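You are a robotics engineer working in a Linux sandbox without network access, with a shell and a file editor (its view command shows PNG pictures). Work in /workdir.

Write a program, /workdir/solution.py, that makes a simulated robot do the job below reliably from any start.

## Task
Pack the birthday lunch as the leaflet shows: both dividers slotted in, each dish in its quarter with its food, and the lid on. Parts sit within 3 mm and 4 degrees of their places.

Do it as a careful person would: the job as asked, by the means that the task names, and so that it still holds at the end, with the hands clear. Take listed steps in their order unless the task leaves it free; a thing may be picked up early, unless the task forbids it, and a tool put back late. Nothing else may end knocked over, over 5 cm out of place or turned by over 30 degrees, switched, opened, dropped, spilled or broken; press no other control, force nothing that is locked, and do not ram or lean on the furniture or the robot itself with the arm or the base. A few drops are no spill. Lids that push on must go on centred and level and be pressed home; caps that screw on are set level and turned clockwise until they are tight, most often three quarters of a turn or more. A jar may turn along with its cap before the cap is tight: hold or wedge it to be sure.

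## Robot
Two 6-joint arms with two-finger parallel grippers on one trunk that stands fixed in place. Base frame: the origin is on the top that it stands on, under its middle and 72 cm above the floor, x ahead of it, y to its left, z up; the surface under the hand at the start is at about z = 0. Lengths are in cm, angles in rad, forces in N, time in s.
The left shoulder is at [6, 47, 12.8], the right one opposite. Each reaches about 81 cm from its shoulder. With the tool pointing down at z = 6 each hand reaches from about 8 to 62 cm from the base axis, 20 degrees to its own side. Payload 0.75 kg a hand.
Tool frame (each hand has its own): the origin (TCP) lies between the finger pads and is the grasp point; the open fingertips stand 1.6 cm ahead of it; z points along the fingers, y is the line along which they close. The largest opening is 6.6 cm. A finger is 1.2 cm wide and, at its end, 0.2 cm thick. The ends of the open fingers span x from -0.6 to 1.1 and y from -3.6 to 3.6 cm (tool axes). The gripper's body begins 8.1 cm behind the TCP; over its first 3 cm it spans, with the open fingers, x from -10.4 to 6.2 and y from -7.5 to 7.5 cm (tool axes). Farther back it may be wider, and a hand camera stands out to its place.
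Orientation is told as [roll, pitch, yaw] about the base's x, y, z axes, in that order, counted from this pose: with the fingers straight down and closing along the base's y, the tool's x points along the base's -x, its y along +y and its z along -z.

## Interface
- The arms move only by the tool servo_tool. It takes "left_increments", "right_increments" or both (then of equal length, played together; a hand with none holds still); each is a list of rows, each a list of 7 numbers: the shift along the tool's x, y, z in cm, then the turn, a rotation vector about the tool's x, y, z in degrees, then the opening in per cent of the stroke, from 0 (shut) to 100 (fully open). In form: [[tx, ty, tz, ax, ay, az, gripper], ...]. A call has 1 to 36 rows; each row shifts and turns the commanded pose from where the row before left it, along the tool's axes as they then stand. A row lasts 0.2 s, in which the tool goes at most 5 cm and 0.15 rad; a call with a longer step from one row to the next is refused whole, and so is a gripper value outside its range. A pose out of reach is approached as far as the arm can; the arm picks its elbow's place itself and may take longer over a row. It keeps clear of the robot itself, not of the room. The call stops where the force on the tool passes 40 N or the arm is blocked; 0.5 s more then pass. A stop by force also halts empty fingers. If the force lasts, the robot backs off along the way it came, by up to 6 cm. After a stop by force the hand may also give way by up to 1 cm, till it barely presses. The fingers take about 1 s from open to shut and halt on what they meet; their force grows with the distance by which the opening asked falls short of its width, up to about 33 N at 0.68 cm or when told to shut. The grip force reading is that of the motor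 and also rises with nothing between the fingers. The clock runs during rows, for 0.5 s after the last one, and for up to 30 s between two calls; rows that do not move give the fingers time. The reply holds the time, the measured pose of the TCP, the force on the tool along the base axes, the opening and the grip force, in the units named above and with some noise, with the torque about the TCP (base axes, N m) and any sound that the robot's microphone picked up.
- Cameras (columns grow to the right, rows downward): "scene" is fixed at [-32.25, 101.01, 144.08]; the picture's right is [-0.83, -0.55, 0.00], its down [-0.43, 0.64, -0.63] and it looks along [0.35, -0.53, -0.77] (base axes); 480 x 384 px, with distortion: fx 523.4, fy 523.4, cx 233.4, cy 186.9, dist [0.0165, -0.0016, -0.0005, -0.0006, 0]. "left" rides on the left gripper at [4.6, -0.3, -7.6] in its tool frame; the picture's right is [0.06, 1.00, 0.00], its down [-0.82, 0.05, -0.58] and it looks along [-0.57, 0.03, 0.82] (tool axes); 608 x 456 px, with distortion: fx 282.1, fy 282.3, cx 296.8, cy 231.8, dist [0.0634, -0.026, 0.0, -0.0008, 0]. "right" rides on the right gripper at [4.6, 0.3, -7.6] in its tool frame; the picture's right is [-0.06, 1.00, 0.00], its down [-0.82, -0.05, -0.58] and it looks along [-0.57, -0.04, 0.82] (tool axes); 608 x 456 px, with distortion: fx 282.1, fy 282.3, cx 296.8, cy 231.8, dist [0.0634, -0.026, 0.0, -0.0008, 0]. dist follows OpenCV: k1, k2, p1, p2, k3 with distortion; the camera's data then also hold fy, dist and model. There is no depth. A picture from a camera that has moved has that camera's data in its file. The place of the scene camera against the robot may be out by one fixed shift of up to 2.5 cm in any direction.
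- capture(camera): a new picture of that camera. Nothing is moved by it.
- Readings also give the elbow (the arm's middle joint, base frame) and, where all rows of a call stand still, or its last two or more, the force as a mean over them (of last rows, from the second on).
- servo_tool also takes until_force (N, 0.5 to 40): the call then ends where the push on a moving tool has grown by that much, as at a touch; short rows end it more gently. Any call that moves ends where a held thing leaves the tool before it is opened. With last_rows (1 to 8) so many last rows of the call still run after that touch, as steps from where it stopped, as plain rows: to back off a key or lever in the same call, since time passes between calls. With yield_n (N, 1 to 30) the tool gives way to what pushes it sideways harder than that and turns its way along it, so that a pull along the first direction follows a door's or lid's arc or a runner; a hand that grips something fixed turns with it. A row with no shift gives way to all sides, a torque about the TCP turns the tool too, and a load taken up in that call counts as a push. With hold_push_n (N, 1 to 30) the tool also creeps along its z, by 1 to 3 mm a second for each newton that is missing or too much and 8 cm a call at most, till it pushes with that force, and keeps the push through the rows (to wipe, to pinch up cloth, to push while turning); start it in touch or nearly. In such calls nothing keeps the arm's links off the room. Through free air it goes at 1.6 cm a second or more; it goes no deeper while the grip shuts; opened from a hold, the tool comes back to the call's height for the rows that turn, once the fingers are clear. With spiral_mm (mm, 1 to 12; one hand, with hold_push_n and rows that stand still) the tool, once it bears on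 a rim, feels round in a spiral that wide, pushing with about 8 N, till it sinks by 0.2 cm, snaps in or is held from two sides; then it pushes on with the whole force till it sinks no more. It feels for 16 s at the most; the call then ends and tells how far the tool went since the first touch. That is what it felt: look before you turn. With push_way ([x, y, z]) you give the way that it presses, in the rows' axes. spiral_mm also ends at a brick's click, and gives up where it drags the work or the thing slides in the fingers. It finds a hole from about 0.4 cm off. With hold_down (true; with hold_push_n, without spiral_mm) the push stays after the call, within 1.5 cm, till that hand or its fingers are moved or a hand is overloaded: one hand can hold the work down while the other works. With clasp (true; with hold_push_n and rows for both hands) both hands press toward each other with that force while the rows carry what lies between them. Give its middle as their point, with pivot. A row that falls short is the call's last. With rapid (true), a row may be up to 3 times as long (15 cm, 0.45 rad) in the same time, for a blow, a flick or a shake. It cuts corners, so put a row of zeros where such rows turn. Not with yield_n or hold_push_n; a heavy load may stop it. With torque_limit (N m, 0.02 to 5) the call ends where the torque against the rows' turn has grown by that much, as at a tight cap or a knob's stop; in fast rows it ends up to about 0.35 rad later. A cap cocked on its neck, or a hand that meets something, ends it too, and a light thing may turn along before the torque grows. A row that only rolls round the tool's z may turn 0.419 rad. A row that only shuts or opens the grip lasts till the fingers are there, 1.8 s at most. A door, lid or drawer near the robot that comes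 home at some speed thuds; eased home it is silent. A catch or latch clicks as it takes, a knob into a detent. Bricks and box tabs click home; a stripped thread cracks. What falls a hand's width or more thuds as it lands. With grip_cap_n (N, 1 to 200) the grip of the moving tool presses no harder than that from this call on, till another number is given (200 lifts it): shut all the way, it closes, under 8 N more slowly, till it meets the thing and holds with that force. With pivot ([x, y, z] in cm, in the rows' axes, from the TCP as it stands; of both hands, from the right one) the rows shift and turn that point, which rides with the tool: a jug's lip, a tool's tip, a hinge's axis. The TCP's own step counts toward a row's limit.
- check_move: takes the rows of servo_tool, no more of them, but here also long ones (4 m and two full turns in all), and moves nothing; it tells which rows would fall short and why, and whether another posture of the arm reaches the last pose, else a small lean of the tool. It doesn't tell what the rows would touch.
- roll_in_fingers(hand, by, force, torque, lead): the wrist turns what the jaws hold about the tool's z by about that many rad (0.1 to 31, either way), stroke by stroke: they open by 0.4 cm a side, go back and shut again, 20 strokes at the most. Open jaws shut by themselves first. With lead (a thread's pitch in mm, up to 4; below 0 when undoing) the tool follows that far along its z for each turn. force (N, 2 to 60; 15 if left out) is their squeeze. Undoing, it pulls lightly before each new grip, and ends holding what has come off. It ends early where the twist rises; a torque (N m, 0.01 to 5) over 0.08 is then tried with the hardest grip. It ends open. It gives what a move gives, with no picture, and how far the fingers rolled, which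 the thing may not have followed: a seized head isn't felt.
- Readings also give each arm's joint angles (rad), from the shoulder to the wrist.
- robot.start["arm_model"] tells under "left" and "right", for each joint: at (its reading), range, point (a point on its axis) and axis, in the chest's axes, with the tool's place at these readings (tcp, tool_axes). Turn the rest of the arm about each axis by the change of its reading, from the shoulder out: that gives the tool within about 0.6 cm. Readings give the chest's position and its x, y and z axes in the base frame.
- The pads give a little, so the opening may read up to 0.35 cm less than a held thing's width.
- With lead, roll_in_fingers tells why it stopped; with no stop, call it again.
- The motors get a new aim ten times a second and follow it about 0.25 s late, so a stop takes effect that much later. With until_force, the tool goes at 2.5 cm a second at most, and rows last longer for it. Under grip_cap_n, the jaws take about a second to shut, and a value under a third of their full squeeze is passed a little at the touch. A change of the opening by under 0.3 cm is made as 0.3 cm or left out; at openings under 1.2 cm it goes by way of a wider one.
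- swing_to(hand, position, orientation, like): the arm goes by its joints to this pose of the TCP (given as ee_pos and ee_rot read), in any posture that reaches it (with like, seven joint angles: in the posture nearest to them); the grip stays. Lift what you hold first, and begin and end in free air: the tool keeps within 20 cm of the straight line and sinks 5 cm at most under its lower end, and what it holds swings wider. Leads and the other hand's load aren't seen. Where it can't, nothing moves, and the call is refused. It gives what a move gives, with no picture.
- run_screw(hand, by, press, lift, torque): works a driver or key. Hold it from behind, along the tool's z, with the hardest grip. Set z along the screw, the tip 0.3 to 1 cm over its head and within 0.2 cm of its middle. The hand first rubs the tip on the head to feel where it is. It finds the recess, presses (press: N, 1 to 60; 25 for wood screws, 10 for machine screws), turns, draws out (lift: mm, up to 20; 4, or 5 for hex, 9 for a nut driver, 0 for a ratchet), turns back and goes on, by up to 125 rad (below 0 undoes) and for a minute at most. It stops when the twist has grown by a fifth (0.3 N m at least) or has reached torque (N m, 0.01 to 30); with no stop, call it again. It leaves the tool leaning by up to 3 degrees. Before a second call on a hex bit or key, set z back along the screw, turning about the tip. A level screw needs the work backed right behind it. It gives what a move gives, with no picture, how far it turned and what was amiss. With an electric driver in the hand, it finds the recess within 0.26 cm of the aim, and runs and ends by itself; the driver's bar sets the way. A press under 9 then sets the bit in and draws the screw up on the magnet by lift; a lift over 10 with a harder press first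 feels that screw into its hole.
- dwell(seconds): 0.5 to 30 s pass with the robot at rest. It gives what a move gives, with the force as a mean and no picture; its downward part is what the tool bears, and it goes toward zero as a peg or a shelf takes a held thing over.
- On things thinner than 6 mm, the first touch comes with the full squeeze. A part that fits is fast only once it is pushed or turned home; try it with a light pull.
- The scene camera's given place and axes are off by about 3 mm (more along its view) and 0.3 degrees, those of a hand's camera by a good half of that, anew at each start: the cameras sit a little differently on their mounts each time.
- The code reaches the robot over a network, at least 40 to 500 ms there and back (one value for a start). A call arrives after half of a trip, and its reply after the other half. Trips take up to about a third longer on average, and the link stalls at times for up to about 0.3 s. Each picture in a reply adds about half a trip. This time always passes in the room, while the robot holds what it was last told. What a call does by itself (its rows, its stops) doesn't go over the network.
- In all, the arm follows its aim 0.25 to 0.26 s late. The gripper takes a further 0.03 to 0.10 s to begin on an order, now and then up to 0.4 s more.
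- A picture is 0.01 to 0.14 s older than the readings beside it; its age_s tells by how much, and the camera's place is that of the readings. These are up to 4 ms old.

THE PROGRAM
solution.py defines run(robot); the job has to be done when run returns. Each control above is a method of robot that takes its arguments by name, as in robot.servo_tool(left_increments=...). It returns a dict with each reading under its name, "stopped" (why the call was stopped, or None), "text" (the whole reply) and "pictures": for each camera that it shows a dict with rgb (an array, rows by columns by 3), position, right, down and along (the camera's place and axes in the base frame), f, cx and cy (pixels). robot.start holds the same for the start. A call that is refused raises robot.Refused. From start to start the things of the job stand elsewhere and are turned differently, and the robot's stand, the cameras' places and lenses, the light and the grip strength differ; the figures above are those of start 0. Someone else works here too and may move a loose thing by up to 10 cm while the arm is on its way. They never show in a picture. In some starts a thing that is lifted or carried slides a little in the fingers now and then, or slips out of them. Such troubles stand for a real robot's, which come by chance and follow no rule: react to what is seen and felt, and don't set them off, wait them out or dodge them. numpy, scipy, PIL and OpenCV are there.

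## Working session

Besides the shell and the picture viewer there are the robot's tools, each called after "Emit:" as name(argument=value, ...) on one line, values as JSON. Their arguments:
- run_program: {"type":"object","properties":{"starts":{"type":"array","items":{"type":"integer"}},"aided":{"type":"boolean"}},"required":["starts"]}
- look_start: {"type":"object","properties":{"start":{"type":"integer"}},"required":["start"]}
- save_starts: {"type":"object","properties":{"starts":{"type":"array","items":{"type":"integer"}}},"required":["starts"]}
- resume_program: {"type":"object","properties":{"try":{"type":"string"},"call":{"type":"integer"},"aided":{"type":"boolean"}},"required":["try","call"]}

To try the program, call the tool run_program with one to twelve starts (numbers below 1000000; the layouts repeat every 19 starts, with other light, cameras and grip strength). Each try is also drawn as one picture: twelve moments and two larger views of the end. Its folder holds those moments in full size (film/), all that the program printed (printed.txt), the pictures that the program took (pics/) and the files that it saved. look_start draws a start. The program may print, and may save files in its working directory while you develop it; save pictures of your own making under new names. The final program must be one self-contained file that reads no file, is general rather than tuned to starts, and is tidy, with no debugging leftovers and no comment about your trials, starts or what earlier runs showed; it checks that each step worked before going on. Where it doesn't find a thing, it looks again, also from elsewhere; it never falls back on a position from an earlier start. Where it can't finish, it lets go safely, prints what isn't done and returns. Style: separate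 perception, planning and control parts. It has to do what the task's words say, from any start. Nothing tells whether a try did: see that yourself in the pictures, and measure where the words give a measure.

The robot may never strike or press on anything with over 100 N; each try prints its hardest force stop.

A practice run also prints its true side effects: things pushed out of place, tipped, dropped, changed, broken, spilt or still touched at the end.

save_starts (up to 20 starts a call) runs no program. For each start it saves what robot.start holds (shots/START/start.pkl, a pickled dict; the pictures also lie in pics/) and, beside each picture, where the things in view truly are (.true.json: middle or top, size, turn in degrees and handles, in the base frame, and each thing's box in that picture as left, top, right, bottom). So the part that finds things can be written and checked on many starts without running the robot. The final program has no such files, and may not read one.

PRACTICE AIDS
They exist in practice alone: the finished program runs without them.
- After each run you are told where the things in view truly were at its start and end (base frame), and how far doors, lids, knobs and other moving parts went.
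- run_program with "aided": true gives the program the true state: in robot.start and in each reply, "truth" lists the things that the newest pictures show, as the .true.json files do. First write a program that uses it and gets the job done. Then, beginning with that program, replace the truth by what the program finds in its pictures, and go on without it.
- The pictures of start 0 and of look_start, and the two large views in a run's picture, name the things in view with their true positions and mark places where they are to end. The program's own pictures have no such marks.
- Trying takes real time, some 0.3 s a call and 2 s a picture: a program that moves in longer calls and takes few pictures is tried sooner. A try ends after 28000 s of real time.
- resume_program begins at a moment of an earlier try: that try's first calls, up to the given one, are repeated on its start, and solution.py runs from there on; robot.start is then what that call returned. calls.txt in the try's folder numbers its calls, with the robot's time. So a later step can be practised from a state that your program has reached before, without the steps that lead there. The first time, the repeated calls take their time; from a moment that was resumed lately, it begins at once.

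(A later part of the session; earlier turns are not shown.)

View /workdir/tmp/m.png

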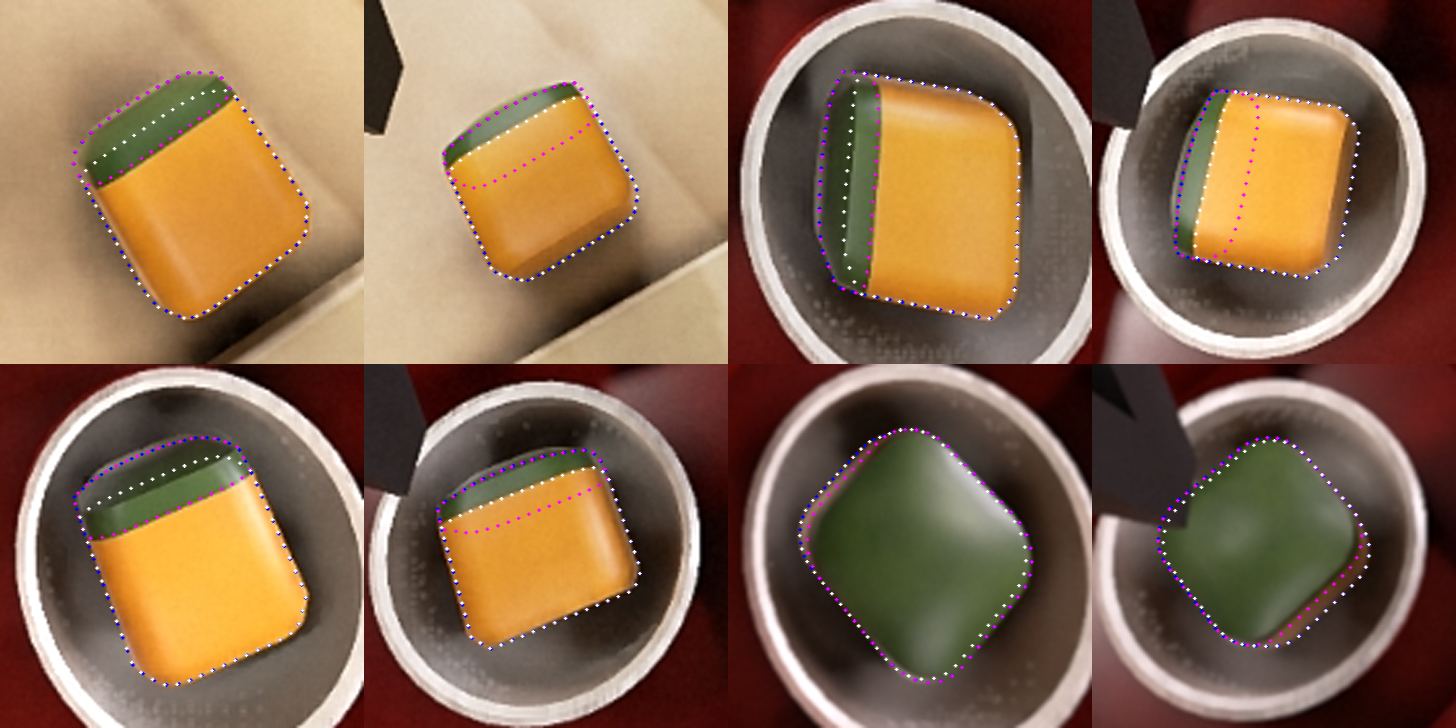

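```bash
cd /workdir && f(){ echo "== $1"; awk -v a=$2 -v b=$3 '$1>=a && $1<=b' runs/$1/events.txt | grep -v "leads" | cut -c1-135; }; f 027_start68 410 470; f 027_start69 492 560; f 030_start72 458 515;  f 027_start72 772 845 | grep -v inhand; f 030_start57 150 175; f 030_start59 192 245
```

```text
== 027_start68
413 locate pumpkin l 0.73/1.00 (31.92 46.69 0.80 y-11.4 t0.0) true(32.0 46.5 0.8 y-102.0 t0)
415   confirm 0.74/1.00 [ 0.02  0.04  0.   -0.11]
419   confirm 0.74/1.00 [ 0.03 -0.    0.01 -0.06]
424   took l goal cost 1.6 pitch 6 w 2.96
425   inhand firm [-0.06  0.   -0.04 -0.03  0.05  0.08] true(31.9 46.5 7.1 y-103.0 t0) (31.83 46.80 7.09 y-12.2 t0.7)
426 !! pumpkin: the left arm stopped: stopped in row 10 (left hand): the held thing left the tool; the commanded pose is now the measur
427 !! The pumpkin slipped out of the fingers.
430 locate pumpkin l 0.75/1.00 (31.16 29.04 0.80 y113.5 t0.0) true(31.0 28.8 0.8 y-65.0 t0)
434 locate pumpkin l 0.70/1.00 (31.13 29.05 0.80 y115.4 t0.0) true(31.0 28.8 0.8 y-65.0 t0)
436   confirm 0.74/1.00 [-0.04 -0.    0.   -0.15]
441   confirm 0.71/1.00 [-0.01  0.    0.01 -0.08]
444 !! pumpkin: the left arm stopped: stopped in row 5 (left hand): the held thing left the tool; the commanded pose is now the measure
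445 !! The pumpkin slipped out of the fingers.
448 locate pumpkin l 0.89/1.00 (31.19 28.65 0.80 y115.0 t0.0) true(31.1 28.4 0.8 y-65.0 t0)
452 locate pumpkin l 0.71/1.00 (31.20 28.74 0.80 y115.5 t0.0) true(31.1 28.4 0.8 y-65.0 t0)
454   confirm 0.84/1.00 [ 0.02 -0.04 -0.   -0.12]
458   confirm 0.77/1.00 [ 0.02  0.02  0.   -0.08]
461   took l goal cost 1.9 pitch 12 w 2.96
462   inhand firm [ 0.08  0.01 -0.05 -0.   -0.07  0.04] true(31.2 28.4 7.2 y-65.0 t0) (31.28 28.71 7.24 y115.3 t0.4)
464   inhand firm [ 0.02  0.   -0.05  0.01 -0.06 -0.16] true(30.1 0.2 9.8 y178.0 t1) (30.41 0.46 9.87 y-1.2 t0.6)
469   inhand firm [-0.01 -0.01 -0.01 -0.    0.06  0.19] true(32.2 -1.8 2.8 y178.0 t0) (32.50 -1.48 2.89 y-1.4 t0.3)
== 027_start69
495 locate pumpkin l 0.77/1.00 (32.62 40.16 0.59 y47.3 t19.9) true(32.6 40.6 -0.2 y48.0 t21)
497   confirm 0.69/1.00 [-0.04 -0.02  0.01 -0.21]
501   confirm 0.65/1.00 [-0.01 -0.01  0.01  0.14]
504   took l goal cost 6.1 pitch 25 w 2.99
505   inhand firm [-0.06  0.03 -0.03 -0.05 -0.08  0.3 ] true(32.8 40.5 7.2 y48.0 t21) (32.70 39.96 7.97 y47.4 t19.7)
506 !! pumpkin: the left arm stopped: stopped in row 6 (left hand): the held thing left the tool; the commanded pose is now the measure
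507 !! The pumpkin slipped out of the fingers.
510 locate pumpkin l 0.66/1.00 (30.78 31.32 0.92 y32.0 t21.6) true(31.7 31.1 0.8 y28.0 t0)
514 locate pumpkin l 0.68/1.00 (31.62 31.20 0.80 y28.2 t0.1) true(31.7 31.1 0.8 y28.0 t0)
516   confirm 0.62/1.00 [ 0.05  0.03  0.   -0.43]
520   confirm 0.62/1.00 [ 0.02  0.03  0.01 -0.1 ]
523   took l relay cost 6.6 pitch 0 w 2.96
524   inhand firm [-0.01  0.    0.    0.   -0.1  -0.17] true(31.7 31.1 7.2 y27.0 t0) (31.79 31.25 7.22 y27.2 t0.4)
525 !! pumpkin: the left arm stopped: stopped in row 5 (left hand): the held thing left the tool; the commanded pose is now the measure
526 !! The pumpkin slipped out of the fingers.
529 locate pumpkin l 0.69/1.00 (31.58 29.59 0.67 y27.0 t19.3) true(31.0 28.8 0.8 y29.0 t0)
533 locate pumpkin l 0.63/1.00 (30.98 28.92 0.80 y28.6 t0.1) true(31.0 28.8 0.8 y29.0 t0)
535   confirm 0.67/1.00 [-0.01 -0.08  0.   -0.82]
539   confirm 0.67/1.00 [0.01 0.03 0.01 0.1 ]
542   took l relay cost 6.6 pitch 0 w 2.96
543   inhand firm [-0.1   0.   -0.05 -0.    0.15 -0.07] true(30.9 28.8 7.4 y28.0 t0) (30.87 28.83 7.37 y27.6 t0.1)
556 locate pumpkin r 0.79/0.99 (11.39 -4.92 0.00 y-30.3 t0.0) true(11.5 -5.0 0.0 y60.0 t0)
558   confirm 0.83/1.00 [-0.02 -0.01  0.    0.28]
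== 030_start72
459 locate rice l 0.87/0.98 (22.38 -0.93 1.00 y50.2 t0.0) true(22.3 -0.8 1.0 y122.0 t0)
459   home True [0.12 0.   0.46 0.03] (-5.77 -4.61 1.00 y143.5 t0.0)
461 locate pumpkin l None
465 locate pumpkin r None
469 locate pumpkin l None
473 locate pumpkin r None
477 locate pumpkin l 0.52/1.00 (34.29 42.23 0.80 y-8.8 t0.0) true(34.0 42.7 0.0 y-9.0 t90)
481 locate pumpkin l 0.59/1.00 (34.08 41.01 1.81 y-128.7 t90.8) true(34.0 42.7 0.0 y-9.0 t90)
483   confirm 0.76/1.00 [ 0.02  0.01  0.02 -0.01]
488   confirm 0.66/1.00 [-0.03  0.01  0.01 -0.03]
492 !! pumpkin: the left arm stopped: stopped in row 5 (left hand): the held thing left the tool; the commanded pose is now the measure
493 !! The pumpkin slipped out of the fingers.
496 locate pumpkin l 0.63/1.00 (34.23 42.71 2.00 y90.4 t86.1) true(34.1 44.4 0.0 y-10.0 t90)
500 locate pumpkin l 0.53/1.00 (34.23 42.69 1.81 y-39.5 t90.6) true(34.1 44.4 0.0 y-10.0 t90)
502   confirm 0.75/1.00 [-0.03 -0.01  0.08  0.01]
507   confirm 0.69/1.00 [ 0.   -0.   -0.01  0.03]
510   took l goal cost 12.6 pitch 55 w 2.96
511   inhand firm [-0.05 -0.01 -0.02  0.01 -0.01 -0.06] true(34.2 44.6 6.9 y-10.0 t90) (34.32 42.89 8.86 y-33.3 t90.5)
513   inhand firm [-0.    0.    0.01  0.01 -0.06  0.02] true(30.6 -13.1 6.9 y178.0 t1) (30.66 -13.09 7.12 y-94.0 t0.1)
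== 027_start72
772 locate rice l 0.89/0.99 (22.33 -0.97 1.00 y-165.2 t0.0) true(22.2 -0.8 1.0 y51.0 t0)
772   home True [0.06 0.   0.03 0.01] (-5.80 -4.77 1.00 y-72.0 t0.0)
776 locate pumpkin l 0.65/1.00 (34.09 40.99 1.90 y-29.0 t90.8) true(34.0 42.7 0.0 y-9.0 t90)
778   confirm 0.75/1.00 [-0.01 -0.   -0.01 -0.03]
784   confirm 0.66/1.00 [ 0.02  0.01 -0.01  0.02]
788   took l goal cost 12.4 pitch 55 w 2.96
798   rim False (26.76 -7.02 0.00 y-93.2 t0.0)
814   steady False 15 [ 0.07 -0.31  1.   -1.09  0.3   0.66]
821 locate pumpkin l 0.76/1.00 (31.19 -13.74 1.00 y-1.5 t0.0) true(31.1 -13.5 1.0 y178.0 t0)
821   home False [0.69 0.   1.71 0.01] (6.47 4.80 1.00 y91.7 t0.0)
827 locate pumpkin r 0.71/0.98 (31.18 -13.73 1.00 y-2.1 t0.0) true(31.1 -13.5 1.0 y178.0 t0)
829   confirm 0.78/1.00 [-0.02  0.01  0.   -0.36]
833   confirm 0.80/1.00 [-0.03 -0.03  0.01  0.04]
836 !! pumpkin: the right arm stopped: stopped in row 5 (right hand): the held thing left the tool; the commanded pose is now the measu
837 !! The pumpkin slipped out of the fingers.
840 locate pumpkin r 0.73/1.00 (30.99 -13.33 1.00 y-8.3 t0.0) true(30.9 -13.1 1.0 y172.0 t0)
844 locate pumpkin r 0.71/0.96 (31.01 -13.35 1.00 y-8.0 t0.0) true(30.9 -13.1 1.0 y172.0 t0)
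844   home False [0.35 0.   4.83 0.05] (6.10 4.57 1.00 y85.2 t0.0)
== 030_start57
153 locate white dish l 0.87/0.86 (34.97 33.31 0.82 y5.6 t0.0) true(35.4 33.1 0.8 y-102.0 t0)
155 !! white dish: the white dish is no longer where it was
160 locate white dish l 0.83/0.85 (34.96 33.31 0.82 y-1.2 t0.0) true(35.4 33.1 0.8 y-102.0 t0)
162 !! white dish: the white dish is no longer where it was
166 locate white dish l 0.88/0.86 (34.99 33.29 0.82 y-0.3 t0.0) true(35.4 33.1 0.8 y-102.0 t0)
168   confirm 0.68/1.00 [ 0.01 -0.23  0.04 -0.05]
173   confirm 0.65/1.00 [-0.03 -0.01  0.09  0.02]
== 030_start59
192 locate pink dish l 0.93/0.82 (21.84 -0.56 0.61 y-91.6 t0.0) true(22.3 -0.4 0.6 y169.0 t0)
192   home True [0.09 0.01 0.   0.02] (-5.73 -4.70 0.61 y0.8 t0.0)
196 locate white dish l 0.93/0.86 (34.84 28.02 0.80 y1.0 t0.1) true(35.4 28.1 0.8 y-102.0 t0)
198 !! white dish: the white dish is no longer where it was
202 locate white dish l 0.87/0.55 (26.02 30.75 0.85 y3.7 t26.6) true(27.6 30.5 0.8 y-103.0 t0)
202 !! white dish: the white dish lies elsewhere than it was seen
206 locate white dish l 0.95/0.86 (27.04 30.31 0.80 y1.8 t0.0) true(27.6 30.5 0.8 y-103.0 t0)
208   confirm 0.98/1.00 [-0.01  0.08 -0.    0.27]
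212   confirm 0.95/1.00 [-0.   -0.01 -0.01 -0.01]
215   took l relay cost 5.4 pitch 6 w 5.55
216   inhand firm [-0.03  0.01 -0.   -0.02 -0.04 -0.04] true(27.6 30.5 7.2 y-103.0 t0) (26.98 30.43 7.22 y1.8 t0.1)
227 locate white dish r 0.96/0.94 (11.40 -0.03 0.01 y-1.8 t0.0) true(11.9 0.2 0.0 y-105.0 t0)
229   confirm 0.91/1.00 [ 0.05  0.02  0.01 -0.5 ]
234   confirm 0.89/1.00 [0.03 0.02 0.03 0.  ]
238 !! white dish: the right arm stopped: stopped in row 5 (right hand): the held thing left the tool; the commanded pose is now the me
239 !! The white dish slipped out of the fingers.
244 locate white dish l 0.94/1.00 (11.75 0.28 -0.00 y-1.3 t0.0) true(12.2 0.6 0.0 y-106.0 t0)
```

```bash
cd /workdir && ls && wc -l src/*.py && cat src/a_head.py src/b_job.py
```

```text
acc.py
acc2.py
build.sh
crops.py
dev.py
dev_common.py
devlib.py
dz.py
e1.py
e2.py
e3.py
e4.py
e5.py
e6.py
ed.py
errm.py
fingfit.py
fitshape.py
fric.py
full.py
held.py
ih.py
kin_dev.py
leaf.py
lev.py
mont.py
moves.py
ov.py
pics
pnp.py
py
rect.py
rl.py
runs
shapes0.py
shots
sm.py
solution.py
sr.py
src
start0
t_cal.py
t_cross.py
t_in.py
t_marks.py
t_plan.py
t_spot.py
tmp
tri.py
x1.py
x2.py
x3.py
x4.py
x5.py
   107 src/a_head.py
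   274 src/b_job.py
   192 src/c_view.py
   127 src/d_calib.py
   150 src/e_fit.py
   273 src/e_world.py
   115 src/f_kin.py
   201 src/f_plan.py
   200 src/g_arm.py
   417 src/h_pack.py
  2056 total
"""Packs the birthday lunch as its leaflet shows.

The parts of this file, in order: geometry, the job, perception, planning, control.
Lengths are in cm and angles in rad; a pose is a 4 x 4 matrix in the base frame.
"""
import itertools
from contextlib import suppress
from dataclasses import dataclass, field, replace
from functools import cache, partial

import cv2
import numpy as np
from scipy.linalg import block_diag
from scipy.ndimage import gaussian_filter1d, map_coordinates, maximum_filter1d, uniform_filter1d
from scipy.spatial.transform import Rotation

DEG = np.pi / 180
UP = np.array([0.0, 0.0, 1.0])


class Trouble(Exception):
    """A step did not go as planned."""


# =====================================================================================
# Geometry
# =====================================================================================

def turn(vector):
    """Rotation matrix of a rotation vector."""
    return cv2.Rodrigues(np.asarray(vector, float))[0]


def turn_vector(matrix):
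    return Rotation.from_matrix(matrix).as_rotvec()


def pose(position=(0, 0, 0), rotation=None):
    out = np.eye(4)
    out[:3, 3] = position
    if rotation is not None:
        out[:3, :3] = rotation
    return out


def flat_pose(x, y, z, yaw=0.0):
    return pose((x, y, z), turn(yaw * UP))


def inverse(a):
    return pose(-a[:3, :3].T @ a[:3, 3], a[:3, :3].T)


def apply(a, points):
    return np.asarray(points) @ a[:3, :3].T + a[:3, 3]


def shifted(a, shift):
    return pose(a[:3, 3] + shift, a[:3, :3])


def raised(a, height):
    return shifted(a, height * UP)


def nudged(a, step):
    """Pose a, shifted by step[:3] and turned about its own origin by step[3:]."""
    return pose(a[:3, 3] + step[:3], turn(step[3:]) @ a[:3, :3])


def step_between(a, b):
    """The step that nudges pose a into pose b."""
    return np.r_[b[:3, 3] - a[:3, 3], turn_vector(b[:3, :3] @ a[:3, :3].T)]


def yaw_of(a):
    return np.arctan2(a[1, 0], a[0, 0])


def tilt_of(a):
    return np.arccos(np.clip(a[2, 2], -1, 1))


def wrap(angle, period=2 * np.pi):
    return (angle + period / 2) % period - period / 2


def length(vector):
    return np.linalg.norm(vector, axis=-1)


def unit(vector):
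    return vector / np.maximum(length(vector), 1e-9)[..., None]


def heading(angle):
    return np.array([np.cos(angle), np.sin(angle), 0.0])


FINGERS_DOWN = np.diag([-1.0, 1.0, -1.0])


def hand_axes(yaw, pitch=0.0):
    """Tool axes: fingers down, pitched about the closing line, then yawed."""
    return turn(yaw * UP) @ turn((0, pitch, 0)) @ FINGERS_DOWN


# =====================================================================================
# The job: what the things look like, how they can be held, and where the leaflet puts them
# =====================================================================================

CASE_OUTER = (12.0, 9.8)
CASE_INNER = (11.42, 9.22)
CASE_HEIGHT = 5.5
CASE_FLOOR = 0.6
BOARD_HEIGHT = 0.8
LIGHT_SQUEEZE = 4.0
FULL_SQUEEZE = 200.0

# Ranges of hue (degrees), saturation and brightness (against the picture's bright parts),
# and how softly the range of saturation ends.
PAINTS = {
    "red": ((-14, 17), (0.52, 2), (0.12, 9), 0.1),
    "pink": ((-45, 13), (0.11, 0.54), (0.3, 9), 0.1),
    "salmon": ((10, 28), (0.33, 2), (0.3, 9), 0.1),
    "orange": ((22, 43), (0.6, 2), (0.25, 9), 0.1),
    "yellow": ((36, 66), (0.48, 2), (0.3, 9), 0.1),
    "skin": ((55, 115), (0.14, 0.62), (0.12, 0.6), 0.1),
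    "jade": ((97, 170), (0.1, 0.45), (0.2, 9), 0.1),
    "greenish": ((58, 200), (0.02, 0.6), (0.12, 9), 0.1),
    "blue": ((190, 260), (0.14, 2), (0.15, 9), 0.1),
    "white": ((-99, 399), (-1, 0.19), (0.45, 9), 0.22),
    "black": ((-99, 399), (-1, 2), (-1, 0.33), 0.1),
}
LIT = ("lit",)   # of any colour, but a narrow band that is lighter than what lies beside it


def loft(centres, levels, steps=24):
    """A convex body. At each level (z, radius) its outline keeps that radius round the centres."""
    ring = np.array([heading(angle)[:2] for angle in np.arange(steps) * 2 * np.pi / steps])
    points = []
    for z, radius in levels:
        cloud = (np.array(centres)[:, None] + radius * ring).reshape(-1, 2)
        outline = cloud[cv2.convexHull(cloud.astype(np.float32), returnPoints=False)[:, 0]]
        points.append(np.c_[outline, np.full(len(outline), z)])
    return np.vstack(points)


def corners(x, y):
    return [(x, y), (-x, y), (-x, -y), (x, -y)]


def block(xs, half_width, zs):
    return np.array(list(itertools.product(xs, (-half_width, half_width), zs)), float)


@dataclass
class Patch:
    """A part of a thing that shows in some paints, as a union of convex pieces."""
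    paints: tuple
    pieces: list
    slopes: tuple = (-2, 2)   # it shows to eyes at these elevations (sines) over the thing's top

    def shows_at(self, slope):
        return self.slopes[0] <= slope < self.slopes[1]


@dataclass
class Solid:
    """A prism with rounded corners that the hand must not touch; with a wall, it is hollow."""
    half: tuple
    top: float
    radius: float = 0.0
    wall: float = 0.0
    yaw: float = 0.0

    @property
    def box(self):
        return block((-self.half[0], self.half[0]), self.half[1], (0, self.top))

    @property
    def filled(self):
        return replace(self, wall=0.0)

    def distance(self, points):
        points = points @ turn(self.yaw * UP) if self.yaw else points
        x, y = (np.abs(points[..., k]) - self.half[k] + self.radius for k in (0, 1))
        aside = box_distance(x, y) - self.radius
        if self.wall:
            aside = np.abs(aside + self.wall / 2) - self.wall / 2
        return box_distance(aside, np.abs(points[..., 2] - self.top / 2) - self.top / 2)


def box_distance(a, b):
    return np.hypot(np.maximum(a, 0), np.maximum(b, 0)) + np.minimum(np.maximum(a, b), 0)


@dataclass
class Grip:
    """Where the pads go (in the thing's frame), the heading of their closing line, and how far
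    the hand leans along that line."""
    point: tuple
    closing: float
    width: float
    cost: float = 0.0
    lean: float = 0.0


@dataclass(eq=False)
class Kind:
    name: str
    patches: list
    solids: list
    grips: list
    period: float              # the turn after which its outline repeats; 0 for a round thing
    seat: str = "plain"        # how it goes in: plain, slot or plug
    squeeze: float = FULL_SQUEEZE
    marks: np.ndarray = None   # points on the lines of its top, which tell its front from its back
    mark_shade: float = 0.0    # +1 for light lines, -1 for dark ones
    in_case: "Kind" = None     # how it looks in the red case, if that differs

    @property
    def height(self):
        return max(solid.top for solid in self.solids)

    @property
    def middle(self):
        return np.array([0, 0, self.height / 2])

    @property
    def radius(self):
        return max(length(np.subtract(solid.half, solid.radius)) + solid.radius for solid in self.solids)

    @property
    def is_food(self):
        return self.squeeze < FULL_SQUEEZE

    @property
    def hangs_by_wall(self):
        """Whether it is held by one sloping wall, so that it hangs askew."""
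        return bool(self.grips[0].lean)

    @property
    def box(self):
        return self.solids[0].box

    @property
    def repeat(self):
        """The turn after which it looks the same."""
        return self.period if self.marks is None else 2 * np.pi

    @property
    def like_turns(self):
        return np.arange(0, 2 * np.pi - 0.01, self.repeat or 15 * DEG)

    def heading_at(self, place):
        """Which way a long thing runs; None for the others."""
        return yaw_of(place) if self.radius > 5 else None


def food_grips(faces, heights):
    """Grips across some pairs of faces (heading, width); the first of the heights is the best."""
    return [Grip((0, 0, z), closing * DEG, width, 0.5 * rank)
            for closing, width in faces for rank, z in enumerate(heights)]


def divider(name, half, bridge, offsets):
    pieces = [block((side * 0.4, side * half), 0.245, (0, 3.97)) for side in (1, -1)]
    pieces.append(block((-half, half), 0.245, bridge))
    grips = [Grip((side * x, 0, z), 90 * DEG, 0.5, 0.3 * x + 2 * (z - 1.5)) for x in offsets for side in (1, -1) for z in (1.5, 2.5)]
    top = Patch(LIT, [block((side * 0.48, side * half), 0.235, (4.0,)) for side in (1, -1)])
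    kind = Kind(name, [Patch(("red",), pieces)], [Solid((half, 0.25), 4.0)], grips, np.pi, "slot")
    return replace(kind, in_case=replace(kind, patches=[top]))


def oblong_dish(name, paint, paint_in_case):
    rim = loft(corners(4.01, 2.13), [(2.0, 0.78)])
    solids = [Solid((4.8, 2.9), 2.0, 0.6, 0.3), Solid((4.8, 2.9), 0.4, 0.6)]
    grips = [Grip((0, side * 2.75, 1.7), 90 * DEG, 0.3, 0.0, -side * 4 * DEG) for side in (1, -1)]
    kind = Kind(name, [Patch((paint,), [rim])], solids, grips, np.pi)
    return replace(kind, in_case=replace(kind, patches=[Patch((paint_in_case,), [rim])]))


def round_dish(name, paint):
    rim = loft([(0, 0)], [(2.8, 2.985)], 48)
    solids = [Solid((2.95, 2.95), 2.8, 2.95, 0.3), Solid((2.6, 2.6), 0.4, 2.6)]
    grips = [Grip((0, 0, 2.2), closing * DEG, 5.75) for closing in range(0, 180, 15)]
    return Kind(name, [Patch((paint,), [rim])], solids, grips, 0.0)


def salmon():
    centres = [(2.71, 0.74), (-2.22, 1.02), (-2.71, -0.74), (2.22, -1.02)]
    body = loft(centres, [(0, 0.2), (0.1, 0.44), (0.34, 0.54), (1.81, 0.54), (1.94, 0.48), (2, 0.35)])
    chevron = np.vstack([np.linspace((0, 1.05, 2), (0.42, 0, 2), 6), np.linspace((0.42, 0, 2), (0.22, -1.05, 2), 6)])
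    marks = np.vstack([chevron + (0.69 * k - 2.7, 0, 0) for k in range(8)])
    return Kind("salmon", [Patch(("salmon",), [body])], [Solid((3.2, 1.42), 2.0, 0.5, yaw=-3.2 * DEG)],
                food_grips([(86.8, 2.85)], (1.3, 1.55)), np.pi, "plain", LIGHT_SQUEEZE, marks, 1.0)


def omelette():
    body = loft(corners(0.41, 0.91), [(0, 0.76), (0.28, 1.0), (2.26, 1.0), (2.4, 0.93)])
    spiral = np.array([(1.2 - 0.00158 * angle) * heading(angle * DEG) * (1, 1.36, 0) + 2.4 * UP
                       for angle in range(0, 560, 8)])
    return Kind("omelette", [Patch(("yellow",), [body])], [Solid((1.41, 1.91), 2.4, 0.9)],
                food_grips([(0, 2.82), (90, 3.82)], (1.5, 1.9)), np.pi, "plain", LIGHT_SQUEEZE, spiral, -1.0)


def pumpkin():
    centres = corners(0.675, 0.675)
    skin = np.vstack([loft(centres, [(2.2, 0.84), (2.72, 0.77)]), loft([(0, 0)], [(2.9, 0.6)], 8)])
    flesh = loft(centres, [(0, 0.46), (0.5, 0.84), (2.2, 0.84)])
    patches = [Patch(("orange", "skin"), [np.vstack([flesh, skin])]),
               Patch(("skin",), [skin], (-0.04, 2)), Patch(("orange",), [flesh], (-2, -0.04))]
    return Kind("pumpkin", patches, [Solid((1.51, 1.51), 2.9, 0.8)],
                food_grips([(0, 3.02), (90, 3.02)], (1.7, 2.1)), np.pi / 2, "plain", LIGHT_SQUEEZE)


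def rice():
    lobes = [[0.97 * heading(k * 72 * DEG)[:2]] for k in range(5)]
    top = [loft(lobe, [(3.2, 1.0)]) for lobe in lobes] + [loft([(0, 0)], [(3.2, 1.0)], 8)]
    body = [loft(lobe, [(0, 0.7), (0.34, 1.03), (3.07, 1.03), (3.22, 0.93)]) for lobe in lobes]
    plum = loft([(0, 0)], [(3.2, 0.55), (3.38, 0.45), (3.5, 0.2)], 12)
    body.append(loft([(0, 0)], [(0, 1.0), (3.2, 1.0)], 8))
    patches = [Patch(("white",), top, (0.3, 2)), Patch(("red",), [plum], (0.3, 2)),
               Patch((), body, (0.3, 2)), Patch(("white",), body, (-2, 0.3))]
    return Kind("rice", patches, [Solid((1.95, 1.95), 3.2, 1.95)],
                food_grips([(18 + 36 * k, 3.7) for k in range(5)], (2.4, 2.7)), 72 * DEG, "plain", LIGHT_SQUEEZE)


def lid():
    plate = block((-11.96, 11.96), 9.77, (0.62, 1.2))
    with_case = block((-11.96, 11.96), 9.77, (0.6 - CASE_HEIGHT, 1.2))
    handle = Patch(("red",), [loft(corners(3.77, 0.59), [(1.3, 0.2), (2.8, 0.2), (3.0, 0.03)], 12)])
    solids = [Solid(CASE_OUTER, 1.2), Solid((4.0, 0.8), 3.0)]
    kind = Kind("lid", [Patch(("black",), [plate]), handle], solids, [Grip((0, 0, 2.05), 90 * DEG, 1.6)], np.pi, "plug")
    return replace(kind, in_case=replace(kind, patches=[Patch(("black",), [with_case]), handle]))


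CASE = Kind("case", [Patch(("red",), [block((-CASE_INNER[0], CASE_INNER[0]), CASE_INNER[1], (CASE_HEIGHT,))])],
            [Solid(CASE_OUTER, CASE_HEIGHT, 0, 0.58), Solid(CASE_OUTER, CASE_FLOOR)], [], np.pi)


@dataclass(eq=False)
class Thing:
    kind: Kind
    goal: np.ndarray            # its pose in the case's frame, by the leaflet
    dish: "Thing" = None        # what it stands on
    place: np.ndarray = None    # where it was last seen
    trust: float = 0.0          # how well that was borne out, 0 to 1
    packed: np.ndarray = None   # its pose in the case's frame, once it is in
    origin: np.ndarray = None   # where it lay before it was brought to the case
    last: np.ndarray = None     # where it was before it was lost from sight
    carries: int = 0            # how often it has been carried to its goal
    tries: int = 0              # how often the work on it has gone wrong
    not_at: list = field(default_factory=list)   # points where a closer look did not find it

    @property
    def name(self):
        return self.kind.name


def leaflet_steps():
    """The things in the leaflet's order. The case's x runs to the reader's right, its y away."""
    def in_quarter(kind, right, back):
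        return Thing(kind, flat_pose(5.82 * right, 4.72 * back, CASE_FLOOR))

    def on(dish, kind, x=0.0):
        return Thing(kind, shifted(dish.goal, (x, 0, dish.kind.solids[1].top)), dish)

    long = Thing(divider("long divider", 11.33, (0, 2.0), (1.5,)), flat_pose(0, 0, CASE_FLOOR))
    short = Thing(divider("short divider", 9.12, (2.05, 3.97), (2.2, 3.2)), flat_pose(0, 0, CASE_FLOOR, 90 * DEG))
    pink = in_quarter(round_dish("pink dish", "pink"), -1, -1)
    white = in_quarter(round_dish("white dish", "white"), 1, 1)
    green = in_quarter(oblong_dish("green dish", "jade", "greenish"), 1, -1)
    blue = in_quarter(oblong_dish("blue dish", "blue", "blue"), -1, 1)
    slice_kind = omelette()
    return [long, short, pink, white, green, blue,
            on(green, slice_kind, 2.0), on(green, slice_kind, -2.0), on(blue, salmon()),
            on(pink, rice()), on(white, pumpkin()), Thing(lid(), flat_pose(0, 0, CASE_HEIGHT - 0.6))]
```

```bash
cd /workdir && cat src/c_view.py src/e_fit.py
```

```text
# =====================================================================================
# Perception
# =====================================================================================

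# One finger in the tool frame, with the jaws shut: its two convex pieces, and three
# straight edges by which the camera's mount is measured.
FINGERTIP = 1.6
PAD = np.array([0.33, 0, 1.15])
FINGER_PIECES = (
    np.array([[.85, 0, 1.65], [-.2, 0, 1.6], [.85, .32, 1.65], [2.1, .5, -4.1], [2.05, 2.6, -4.1],
              [-2.7, .7, -5.5], [-2.7, 2.8, -5.5]]),
    np.array([[2.1, .5, -4.1], [2.1, 2.75, -4.1], [2.7, .55, -4.7], [2.7, 2.75, -4.7], [2.9, .6, -5.4],
              [2.9, 2.8, -5.4], [2.1, .7, -6.2], [2.1, 2.8, -6.2], [-2.7, .7, -5.5], [-2.7, 2.8, -5.5]]))
FINGER_EDGES = (((-.359, .066, 1.0), (-1.771, .449, -3.0), 30),
                ((.946, .548, 1.0), (1.658, 1.905, -2.4), 30),
                ((.2, .004, 1.601), (.7, .02, 1.64), 6))


def on_finger(points, side, width):
    return (np.asarray(points) + (0, width / 2, 0)) * (1, side, 1)


class View:
    """A hand camera's picture, with the arm's joints, tool pose and opening when it was taken."""

    def __init__(self, picture, hand, q, tool, mount, width):
        self.rgb = np.asarray(picture["rgb"], np.float32)
        self.focal = np.array([picture["f"], picture.get("fy", picture["f"])])
        self.centre = np.array([picture["cx"], picture["cy"]])
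        self.dist = np.asarray(picture.get("dist", np.zeros(5)), float)
        self.hand, self.q, self.tool, self.width, self.painted = hand, q, tool, width, {}
        self.remount(mount)

    def remount(self, mount):
        """Sets the camera's pose in the tool frame."""
        self.mount = mount
        self.hidden = self.finger_mask()

    @property
    def camera(self):
        return self.tool @ self.mount

    @property
    def eye(self):
        return self.camera[:3, 3]

    def lens(self, points):
        """Pixels of points that are given in the camera's frame."""
        xy = points[..., :2] / np.maximum(points[..., 2:], 0.05)
        x, y = xy[..., 0], xy[..., 1]
        k1, k2, p1, p2, k3 = self.dist
        r2 = np.minimum(x * x + y * y, 2.2)
        gain = 1 + r2 * (k1 + r2 * (k2 + r2 * k3))
        bent = np.stack([x * gain + 2 * p1 * x * y + p2 * (r2 + 2 * x * x),
                         y * gain + p1 * (r2 + 2 * y * y) + 2 * p2 * x * y], -1)
        return bent * self.focal + self.centre

    def project(self, points):
        return self.lens(apply(inverse(self.camera), points))

    def on_level(self, pixels, z):
        """Where the rays through the pixels meet the level z."""
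        matrix = np.array([[self.focal[0], 0, self.centre[0]], [0, self.focal[1], self.centre[1]], [0, 0, 1]])
        xy = cv2.undistortPoints(np.asarray(pixels, float).reshape(-1, 1, 2), matrix, self.dist)[:, 0]
        rays = np.c_[xy, np.ones(len(xy))] @ self.camera[:3, :3].T
        return self.eye + rays * ((z - self.eye[2]) / np.minimum(rays[:, 2], -0.02))[:, None]

    def hide(self, points):
        """Leaves the hull of some points out of what is looked at."""
        self.hidden = self.hidden | cv2.dilate(self.hull_mask(points), np.ones((9, 9), np.uint8))

    def hull_mask(self, points):
        """The pixels that the convex hull of some points covers."""
        mask = np.zeros(self.rgb.shape[:2], np.uint8)
        pixels = np.clip(self.project(points), -2e4, 2e4)
        cv2.fillConvexPoly(mask, cv2.convexHull(np.round(pixels).astype(np.int32)), 1)
        return mask

    def finger_mask(self):
        mask = np.zeros(self.rgb.shape[:2], np.uint8)
        for side, piece in itertools.product((1, -1), FINGER_PIECES):
            mask |= self.hull_mask(apply(self.tool, on_finger(piece, side, self.width)))
        return cv2.dilate(mask, np.ones((5, 5), np.uint8))

    def sample(self, image, pixels):
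        if image.ndim == 3:
            return np.stack([self.sample(image[..., k], pixels) for k in range(3)], -1)
        return map_coordinates(image, [pixels[..., 1], pixels[..., 0]], order=1, mode="nearest")

    def paint(self, names):
        """For each pixel, how far (0 to 1) it shows one of these paints."""
        if names == LIT and names not in self.painted:
            shade = cv2.GaussianBlur(np.log(self.rgb[..., :2] + 12).sum(2), (0, 0), 0.7)
            self.painted[LIT] = np.clip(4 * cv2.morphologyEx(shade, cv2.MORPH_TOPHAT, np.ones((15, 15))), 0, 1)
        if names not in self.painted:
            hsv = cv2.cvtColor(cv2.GaussianBlur(self.rgb, (0, 0), 0.6) / 255, cv2.COLOR_RGB2HSV)
            hsv[..., 0] = (hsv[..., 0] + 70) % 360 - 70
            hsv[..., 2] /= np.percentile(hsv[..., 2][self.hidden == 0], 85)
            out = np.zeros(self.hidden.shape, np.float32)
            for name in names:
                *ranges, softness = PAINTS[name]
                low, high = np.array(ranges, np.float32).T
                margin = np.minimum(hsv - low, high - hsv) / np.float32([7, softness, 0.16])
                out += np.clip(margin + 0.5, 0, 1).prod(2)
            self.painted[names] = np.minimum(out, 1)
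        return self.painted[names]

    def sees(self, pixels, hidden=None):
        hidden = self.hidden if hidden is None else hidden
        return map_coordinates(hidden, [pixels[..., 1], pixels[..., 0]], order=0, cval=1) == 0


STEP_PX = 0.5


def search_lines(pixels, normals, reach):
    """Offsets along the normals, and the pixels that lie at them."""
    offsets = np.arange(-reach - 3, reach + 3.01, STEP_PX)
    return offsets, pixels[:, None] + offsets[None, :, None] * normals[:, None]


def slope(profiles):
    return gaussian_filter1d(profiles, 1.6, order=1, axis=1, mode="nearest") / STEP_PX


def best_peaks(offsets, strength, merit, seen):
    """On each line, the place and the merit of the best peak of strength."""
    peak = np.zeros(strength.shape, bool)
    peak[:, 4:-4] = ((strength[:, 1:-1] >= strength[:, :-2]) & (strength[:, 1:-1] > strength[:, 2:]))[:, 3:-3]
    merit = np.where(peak & (maximum_filter1d((~seen).astype(np.uint8), 7, axis=1) == 0), merit, 0)
    rows, k = np.arange(len(merit)), np.clip(merit.argmax(1), 1, len(offsets) - 2)
    a, b, c = strength[rows, k - 1], strength[rows, k], strength[rows, k + 1]
    fine = np.clip(0.5 * (a - c) / np.minimum(a - 2 * b + c, -1e-9), -1, 1)
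    return offsets[k] + STEP_PX * fine, merit[rows, k]


def image_normals(view, points, tangents, outward):
    """Pixels of edge points, and the picture's unit normals there that point outward."""
    pixels = view.project(points)
    along = view.project(points + 0.01 * tangents) - pixels
    normals = unit(np.c_[along[:, 1], -along[:, 0]])
    side = ((view.project(points + 0.01 * outward) - pixels) * normals).sum(1)
    return pixels, normals * np.where(side < 0, -1, 1)[:, None]


def edge_jacobian(view, points, normals, origin):
    """Shift of edge points along their normals (px) for a step of the body about origin."""
    pixels = view.project(points)
    by_shift = np.stack([((view.project(points + 1e-3 * axis) - pixels) * normals).sum(1) / 1e-3
                         for axis in np.eye(3)], 1)
    return np.hstack([by_shift, np.cross(points - origin, by_shift)])


def robust(residuals, scale):
    return 1 / (1 + (residuals / scale) ** 2) ** 2


def measure_mount(views):
    """The camera's true pose in the tool frame, from the fingers' edges in some pictures."""
    given, step = views[0].mount, np.zeros(6)
    prior = np.diag([1 / 0.25 ** 2] * 3 + [1 / 0.002 ** 2] * 3)
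    ends = [(np.linspace(a, b, n), np.tile(np.subtract(b, a), (n, 1))) for a, b, n in FINGER_EDGES]
    points, tangents = (np.vstack(part) for part in zip(*ends))
    for reach in (24, 14, 8, 4, 3, 3):
        found = []
        for view, side in itertools.product(views, (1, -1)):
            view.mount = inverse(nudged(pose(), step)) @ given
            world = apply(view.tool, on_finger(points, side, view.width))
            outward = world - apply(view.tool, on_finger([.3, .3, -1], side, view.width))
            along = (tangents * (1, side, 1)) @ view.tool[:3, :3].T
            pixels, normals = image_normals(view, world, along, outward)
            offsets, lines = search_lines(pixels, normals, reach)
            profiles = view.sample(view.rgb.mean(2), lines)
            rise = slope(profiles)
            dark_so_far = np.roll(np.maximum.accumulate(profiles, axis=1), 5, axis=1) < 100
            inside = view.sees(lines, np.zeros_like(view.hidden))
            offset, merit = best_peaks(offsets, rise, rise * dark_so_far, inside)
            jacobian = edge_jacobian(view, world, normals, view.tool[:3, 3])
            jacobian = jacobian @ np.kron(np.eye(2), view.tool[:3, :3])
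            found.append(np.c_[jacobian, offset][merit > 8])
        found = np.vstack(found)
        jacobian, offset, change = found[:, :6], found[:, 6], np.zeros(6)
        for scale in np.geomspace(reach, max(reach / 6, 0.7), 8):
            weights = robust(offset - jacobian @ change, scale)
            weighted = jacobian.T * weights
            change = np.linalg.solve(weighted @ jacobian + prior, weighted @ offset - prior @ step)
        step += change
    if weights.sum() < 40:
        raise Trouble("the fingers are not plain in the hand's pictures")
    return inverse(nudged(pose(), step)) @ given


def silhouette(view, place, pieces, spacing=3.0):
    """Points on the outline of some convex pieces, spacing px apart, with their pixels and normals."""
    def flat(points):
        return (points[:, :2] - view.eye[:2]) / np.maximum(view.eye[2] - points[:, 2:], 0.1)

    loops, found = [], []
    for piece in pieces:
        points = apply(place, piece)
        order = cv2.convexHull(flat(points).astype(np.float32), returnPoints=False)[:, 0]
        loops.append(points[np.r_[order, order[0]]])
    for loop in loops:
        marks = np.r_[0, np.cumsum(length(np.diff(flat(loop), axis=0)))]
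        count = int(np.clip(marks[-1] * view.focal[0] / spacing, 8, 500))
        along = np.interp((np.arange(count) + 0.5) / count * marks[-1], marks, np.arange(len(marks)))
        index = np.minimum(along.astype(int), len(loop) - 2)
        tangents = np.diff(loop, axis=0)[index]
        points = loop[index] + (along - index)[:, None] * tangents
        free = np.ones(count, bool)
        for other in (flat(other) for other in loops if other is not loop):
            inward = unit(np.diff(other, axis=0))[:, ::-1] * (-1, 1)
            free &= (flat(points) @ inward.T - (other[:-1] * inward).sum(1)).min(1) < 1e-3
        found.append(np.hstack([points, unit(tangents), points - loop[:-1].mean(0)])[free])
    points, tangents, outward = np.hsplit(np.vstack(found), 3)
    return points, *image_normals(view, points, tangents, outward)


def patch_edges(view, place, patch, reach, blocked):
    """Searches for a patch's outline. For each of its points in view: the point, its normal, how
    far off the edge was found, how far that is trusted, and the paint just inside and outside.
    Last, for all its points, whether they are in view."""
    points, pixels, normals = silhouette(view, place, patch.pieces)
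    seen = view.sees(pixels + 3 * normals) & view.sees(pixels - 3 * normals)
    if blocked and seen.any():
        seen[seen] = ~blocked(points[seen], view.eye)
    points, pixels, normals = points[seen], pixels[seen], normals[seen]
    offsets, lines = search_lines(pixels, normals, reach)
    strength = length(slope(view.sample(view.rgb, lines)))
    paint = view.sample(view.paint(patch.paints), lines)
    inside, outside = (uniform_filter1d(paint, 5, axis=1, mode="nearest")[:, np.clip(
        np.arange(len(offsets)) + shift, 0, len(offsets) - 1)] for shift in (-5, 5))
    contrast = np.maximum(inside - outside, 0) + (0.12 if reach < 4 else 0)
    merit = contrast * np.sqrt(strength) * (strength > 2.5) / (1 + (offsets / (reach + 1)) ** 2)
    offset, merit = best_peaks(offsets, strength, merit, view.sees(lines))
    middle = len(offsets) // 2
    return points, normals, offset, np.clip(merit - 0.15, 0, 1), inside[:, middle], outside[:, middle], seen


@dataclass
class Sighting:
    place: np.ndarray
    score: float      # 0 to 1: how well edges and paints bear the place out
    seen: float       # the share of the outline that was in view


def evenly(normals):
    """Weights by which each side of an outline counts about the same, be it long or short."""
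    facing = (normals @ normals.T > 0.87).sum(1)
    return 16 / (facing + 6)


# Further unknowns of a fit: how far two pictures disagree (x, y), and how much blur widens an outline (px).
NUISANCES = (0.04, 0.04, 0.4)


def fit(kind, views, guess, spread, reaches=(8, 5, 3, 2, 2), blocked=None, frame=None):
    """The pose near a guess that fits the pictures best. The spread tells how far the guess may be
    off: three shifts and three turns in a frame, by default the base's axes at the thing's middle."""
    frame = pose(apply(guess, kind.middle)) if frame is None else frame
    axes = block_diag(frame[:3, :3], frame[:3, :3], np.eye(3))
    prior = axes @ np.diag(np.r_[spread, NUISANCES] ** -2) @ axes.T
    in_frame, state = inverse(frame) @ guess, np.zeros(9)
    sides = 2 * np.arange(len(views)) - len(views) + 1
    for reach in reaches:
        moved, found = nudged(frame, state[:6]), []
        for (view, side), patch in itertools.product(zip(views, sides), kind.patches):
            place = shifted(moved @ in_frame, side * np.r_[state[6:8], 0])
            if (patch.paints or reach < 4) and patch.shows_at(unit(apply(inverse(place), view.eye) - 2 * kind.middle)[2]):
                points, normals, *edges = patch_edges(view, place, patch, reach, blocked)
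                rows = edge_jacobian(view, points, normals, moved[:3, 3])
                rows = np.c_[rows, side * rows[:, :2], np.ones(len(rows))]
                found.append((rows, evenly(normals), np.full(len(rows), bool(patch.paints)), *edges))
        jacobian, weights, painted, offset, trust, inside, outside, seen = map(np.concatenate, zip(*found))
        if np.count_nonzero(trust) < 12:
            return Sighting(guess, 0.0, seen.mean())
        change, offset, noise = np.zeros(9), offset - state[8], max(1.2, reach / 2.5)
        for scale in np.geomspace(reach + 1, max(reach / 3, 1.2), 5):
            weighted = jacobian.T * trust * weights * robust(offset - jacobian @ change, scale) / noise ** 2
            change = np.linalg.solve(weighted @ jacobian + prior, weighted @ offset - prior @ state)
        state += change
    edges = np.average((trust > 0) * robust(offset - jacobian @ change, 2.0), weights=weights)
    paints = (inside - 0.5 * outside) @ (weights * painted) / max(weights @ painted, 1e-9)
    return Sighting(nudged(frame, state[:6]) @ in_frame, edges * np.sqrt(max(paints, 0)), seen.mean())


def facing_by_marks(kind, views, place):
    """Of a pose and the same turned end for end, the one at which the lines on the top show."""
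    shades = [view.rgb[..., 1:].mean(2) for view in views]
    ridges = [cv2.GaussianBlur(shade, (0, 0), 0.8) - cv2.GaussianBlur(shade, (0, 0), 2.5) for shade in shades]

    def evidence(option):
        total = 0.0
        for view, ridge in zip(views, ridges):
            nearby = [view.project(apply(option, kind.marks + (x, y, 0)))
                      for x, y in itertools.product((-0.06, 0, 0.06), repeat=2)]
            total += max(np.mean(kind.mark_shade * np.clip(view.sample(ridge, pixels), -8, 8) * view.sees(pixels))
                         for pixels in nearby)
        return total

    return max((place, place @ flat_pose(0, 0, 0, np.pi)), key=evidence)


CELL = 0.35


def spot(kind, view, level, count=3):
    """Likely upright poses of a kind of thing on the given level, by its paints: (score, pose)."""
    xs = np.arange(2.0, 58.0, CELL)
    ys = view.eye[1] + np.arange(-42.0, 42.0, CELL)
    grid = np.stack([*np.meshgrid(xs, ys), np.zeros((len(ys), len(xs)))], -1)
    yaws = np.arange(0, kind.period - 1e-6, 9 * DEG if kind.solids[0].half[0] > 6 else 18 * DEG) if kind.period else [0]
    patches = [patch for patch in kind.patches if patch.paints and patch.shows_at(1)]
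    scores = np.zeros((len(yaws), len(ys), len(xs)), np.float32)
    for patch in patches:
        heights = np.vstack(patch.pieces)[:, 2]
        points = grid + (level + 0.75 * heights.max() + 0.25 * heights.min()) * UP
        pixels = view.project(points)
        evidence = ((view.sample(view.paint(patch.paints), pixels) - 0.35) * view.sees(pixels)).astype(np.float32)
        for k, yaw in enumerate(yaws):
            scores[k] += cv2.filter2D(evidence, -1, stencil(patch, yaw), borderType=cv2.BORDER_CONSTANT) / len(patches)
    best, found = scores.max(0), []
    for _ in range(count):
        row, column = np.unravel_index(best.argmax(), best.shape)
        place = flat_pose(xs[column], ys[row], level, yaws[scores[:, row, column].argmax()])
        found.append((float(best[row, column]), place))
        best[length(grid[..., :2] - place[:2, 3]) < 2.4] = -1
    return found


def stencil(patch, yaw):
    """Weights that add up the evidence on a patch's plan, less that on a band round it."""
    half = int(length(np.vstack(patch.pieces)[:, :2]).max() / CELL) + 5
    plan = np.zeros((2 * half + 1, 2 * half + 1), np.uint8)
    for piece in patch.pieces:
        cells = apply(flat_pose(0, 0, 0, yaw), piece)[:, :2] / CELL + half
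        cv2.fillConvexPoly(plan, cv2.convexHull(np.round(16 * cells).astype(np.int32)), 1, shift=4)
    distance = cv2.distanceTransform(1 - plan, cv2.DIST_L2, 3)
    band = (distance > 1) & (distance < 4.5)
    return (plan / plan.sum() - band / band.sum()).astype(np.float32)
```

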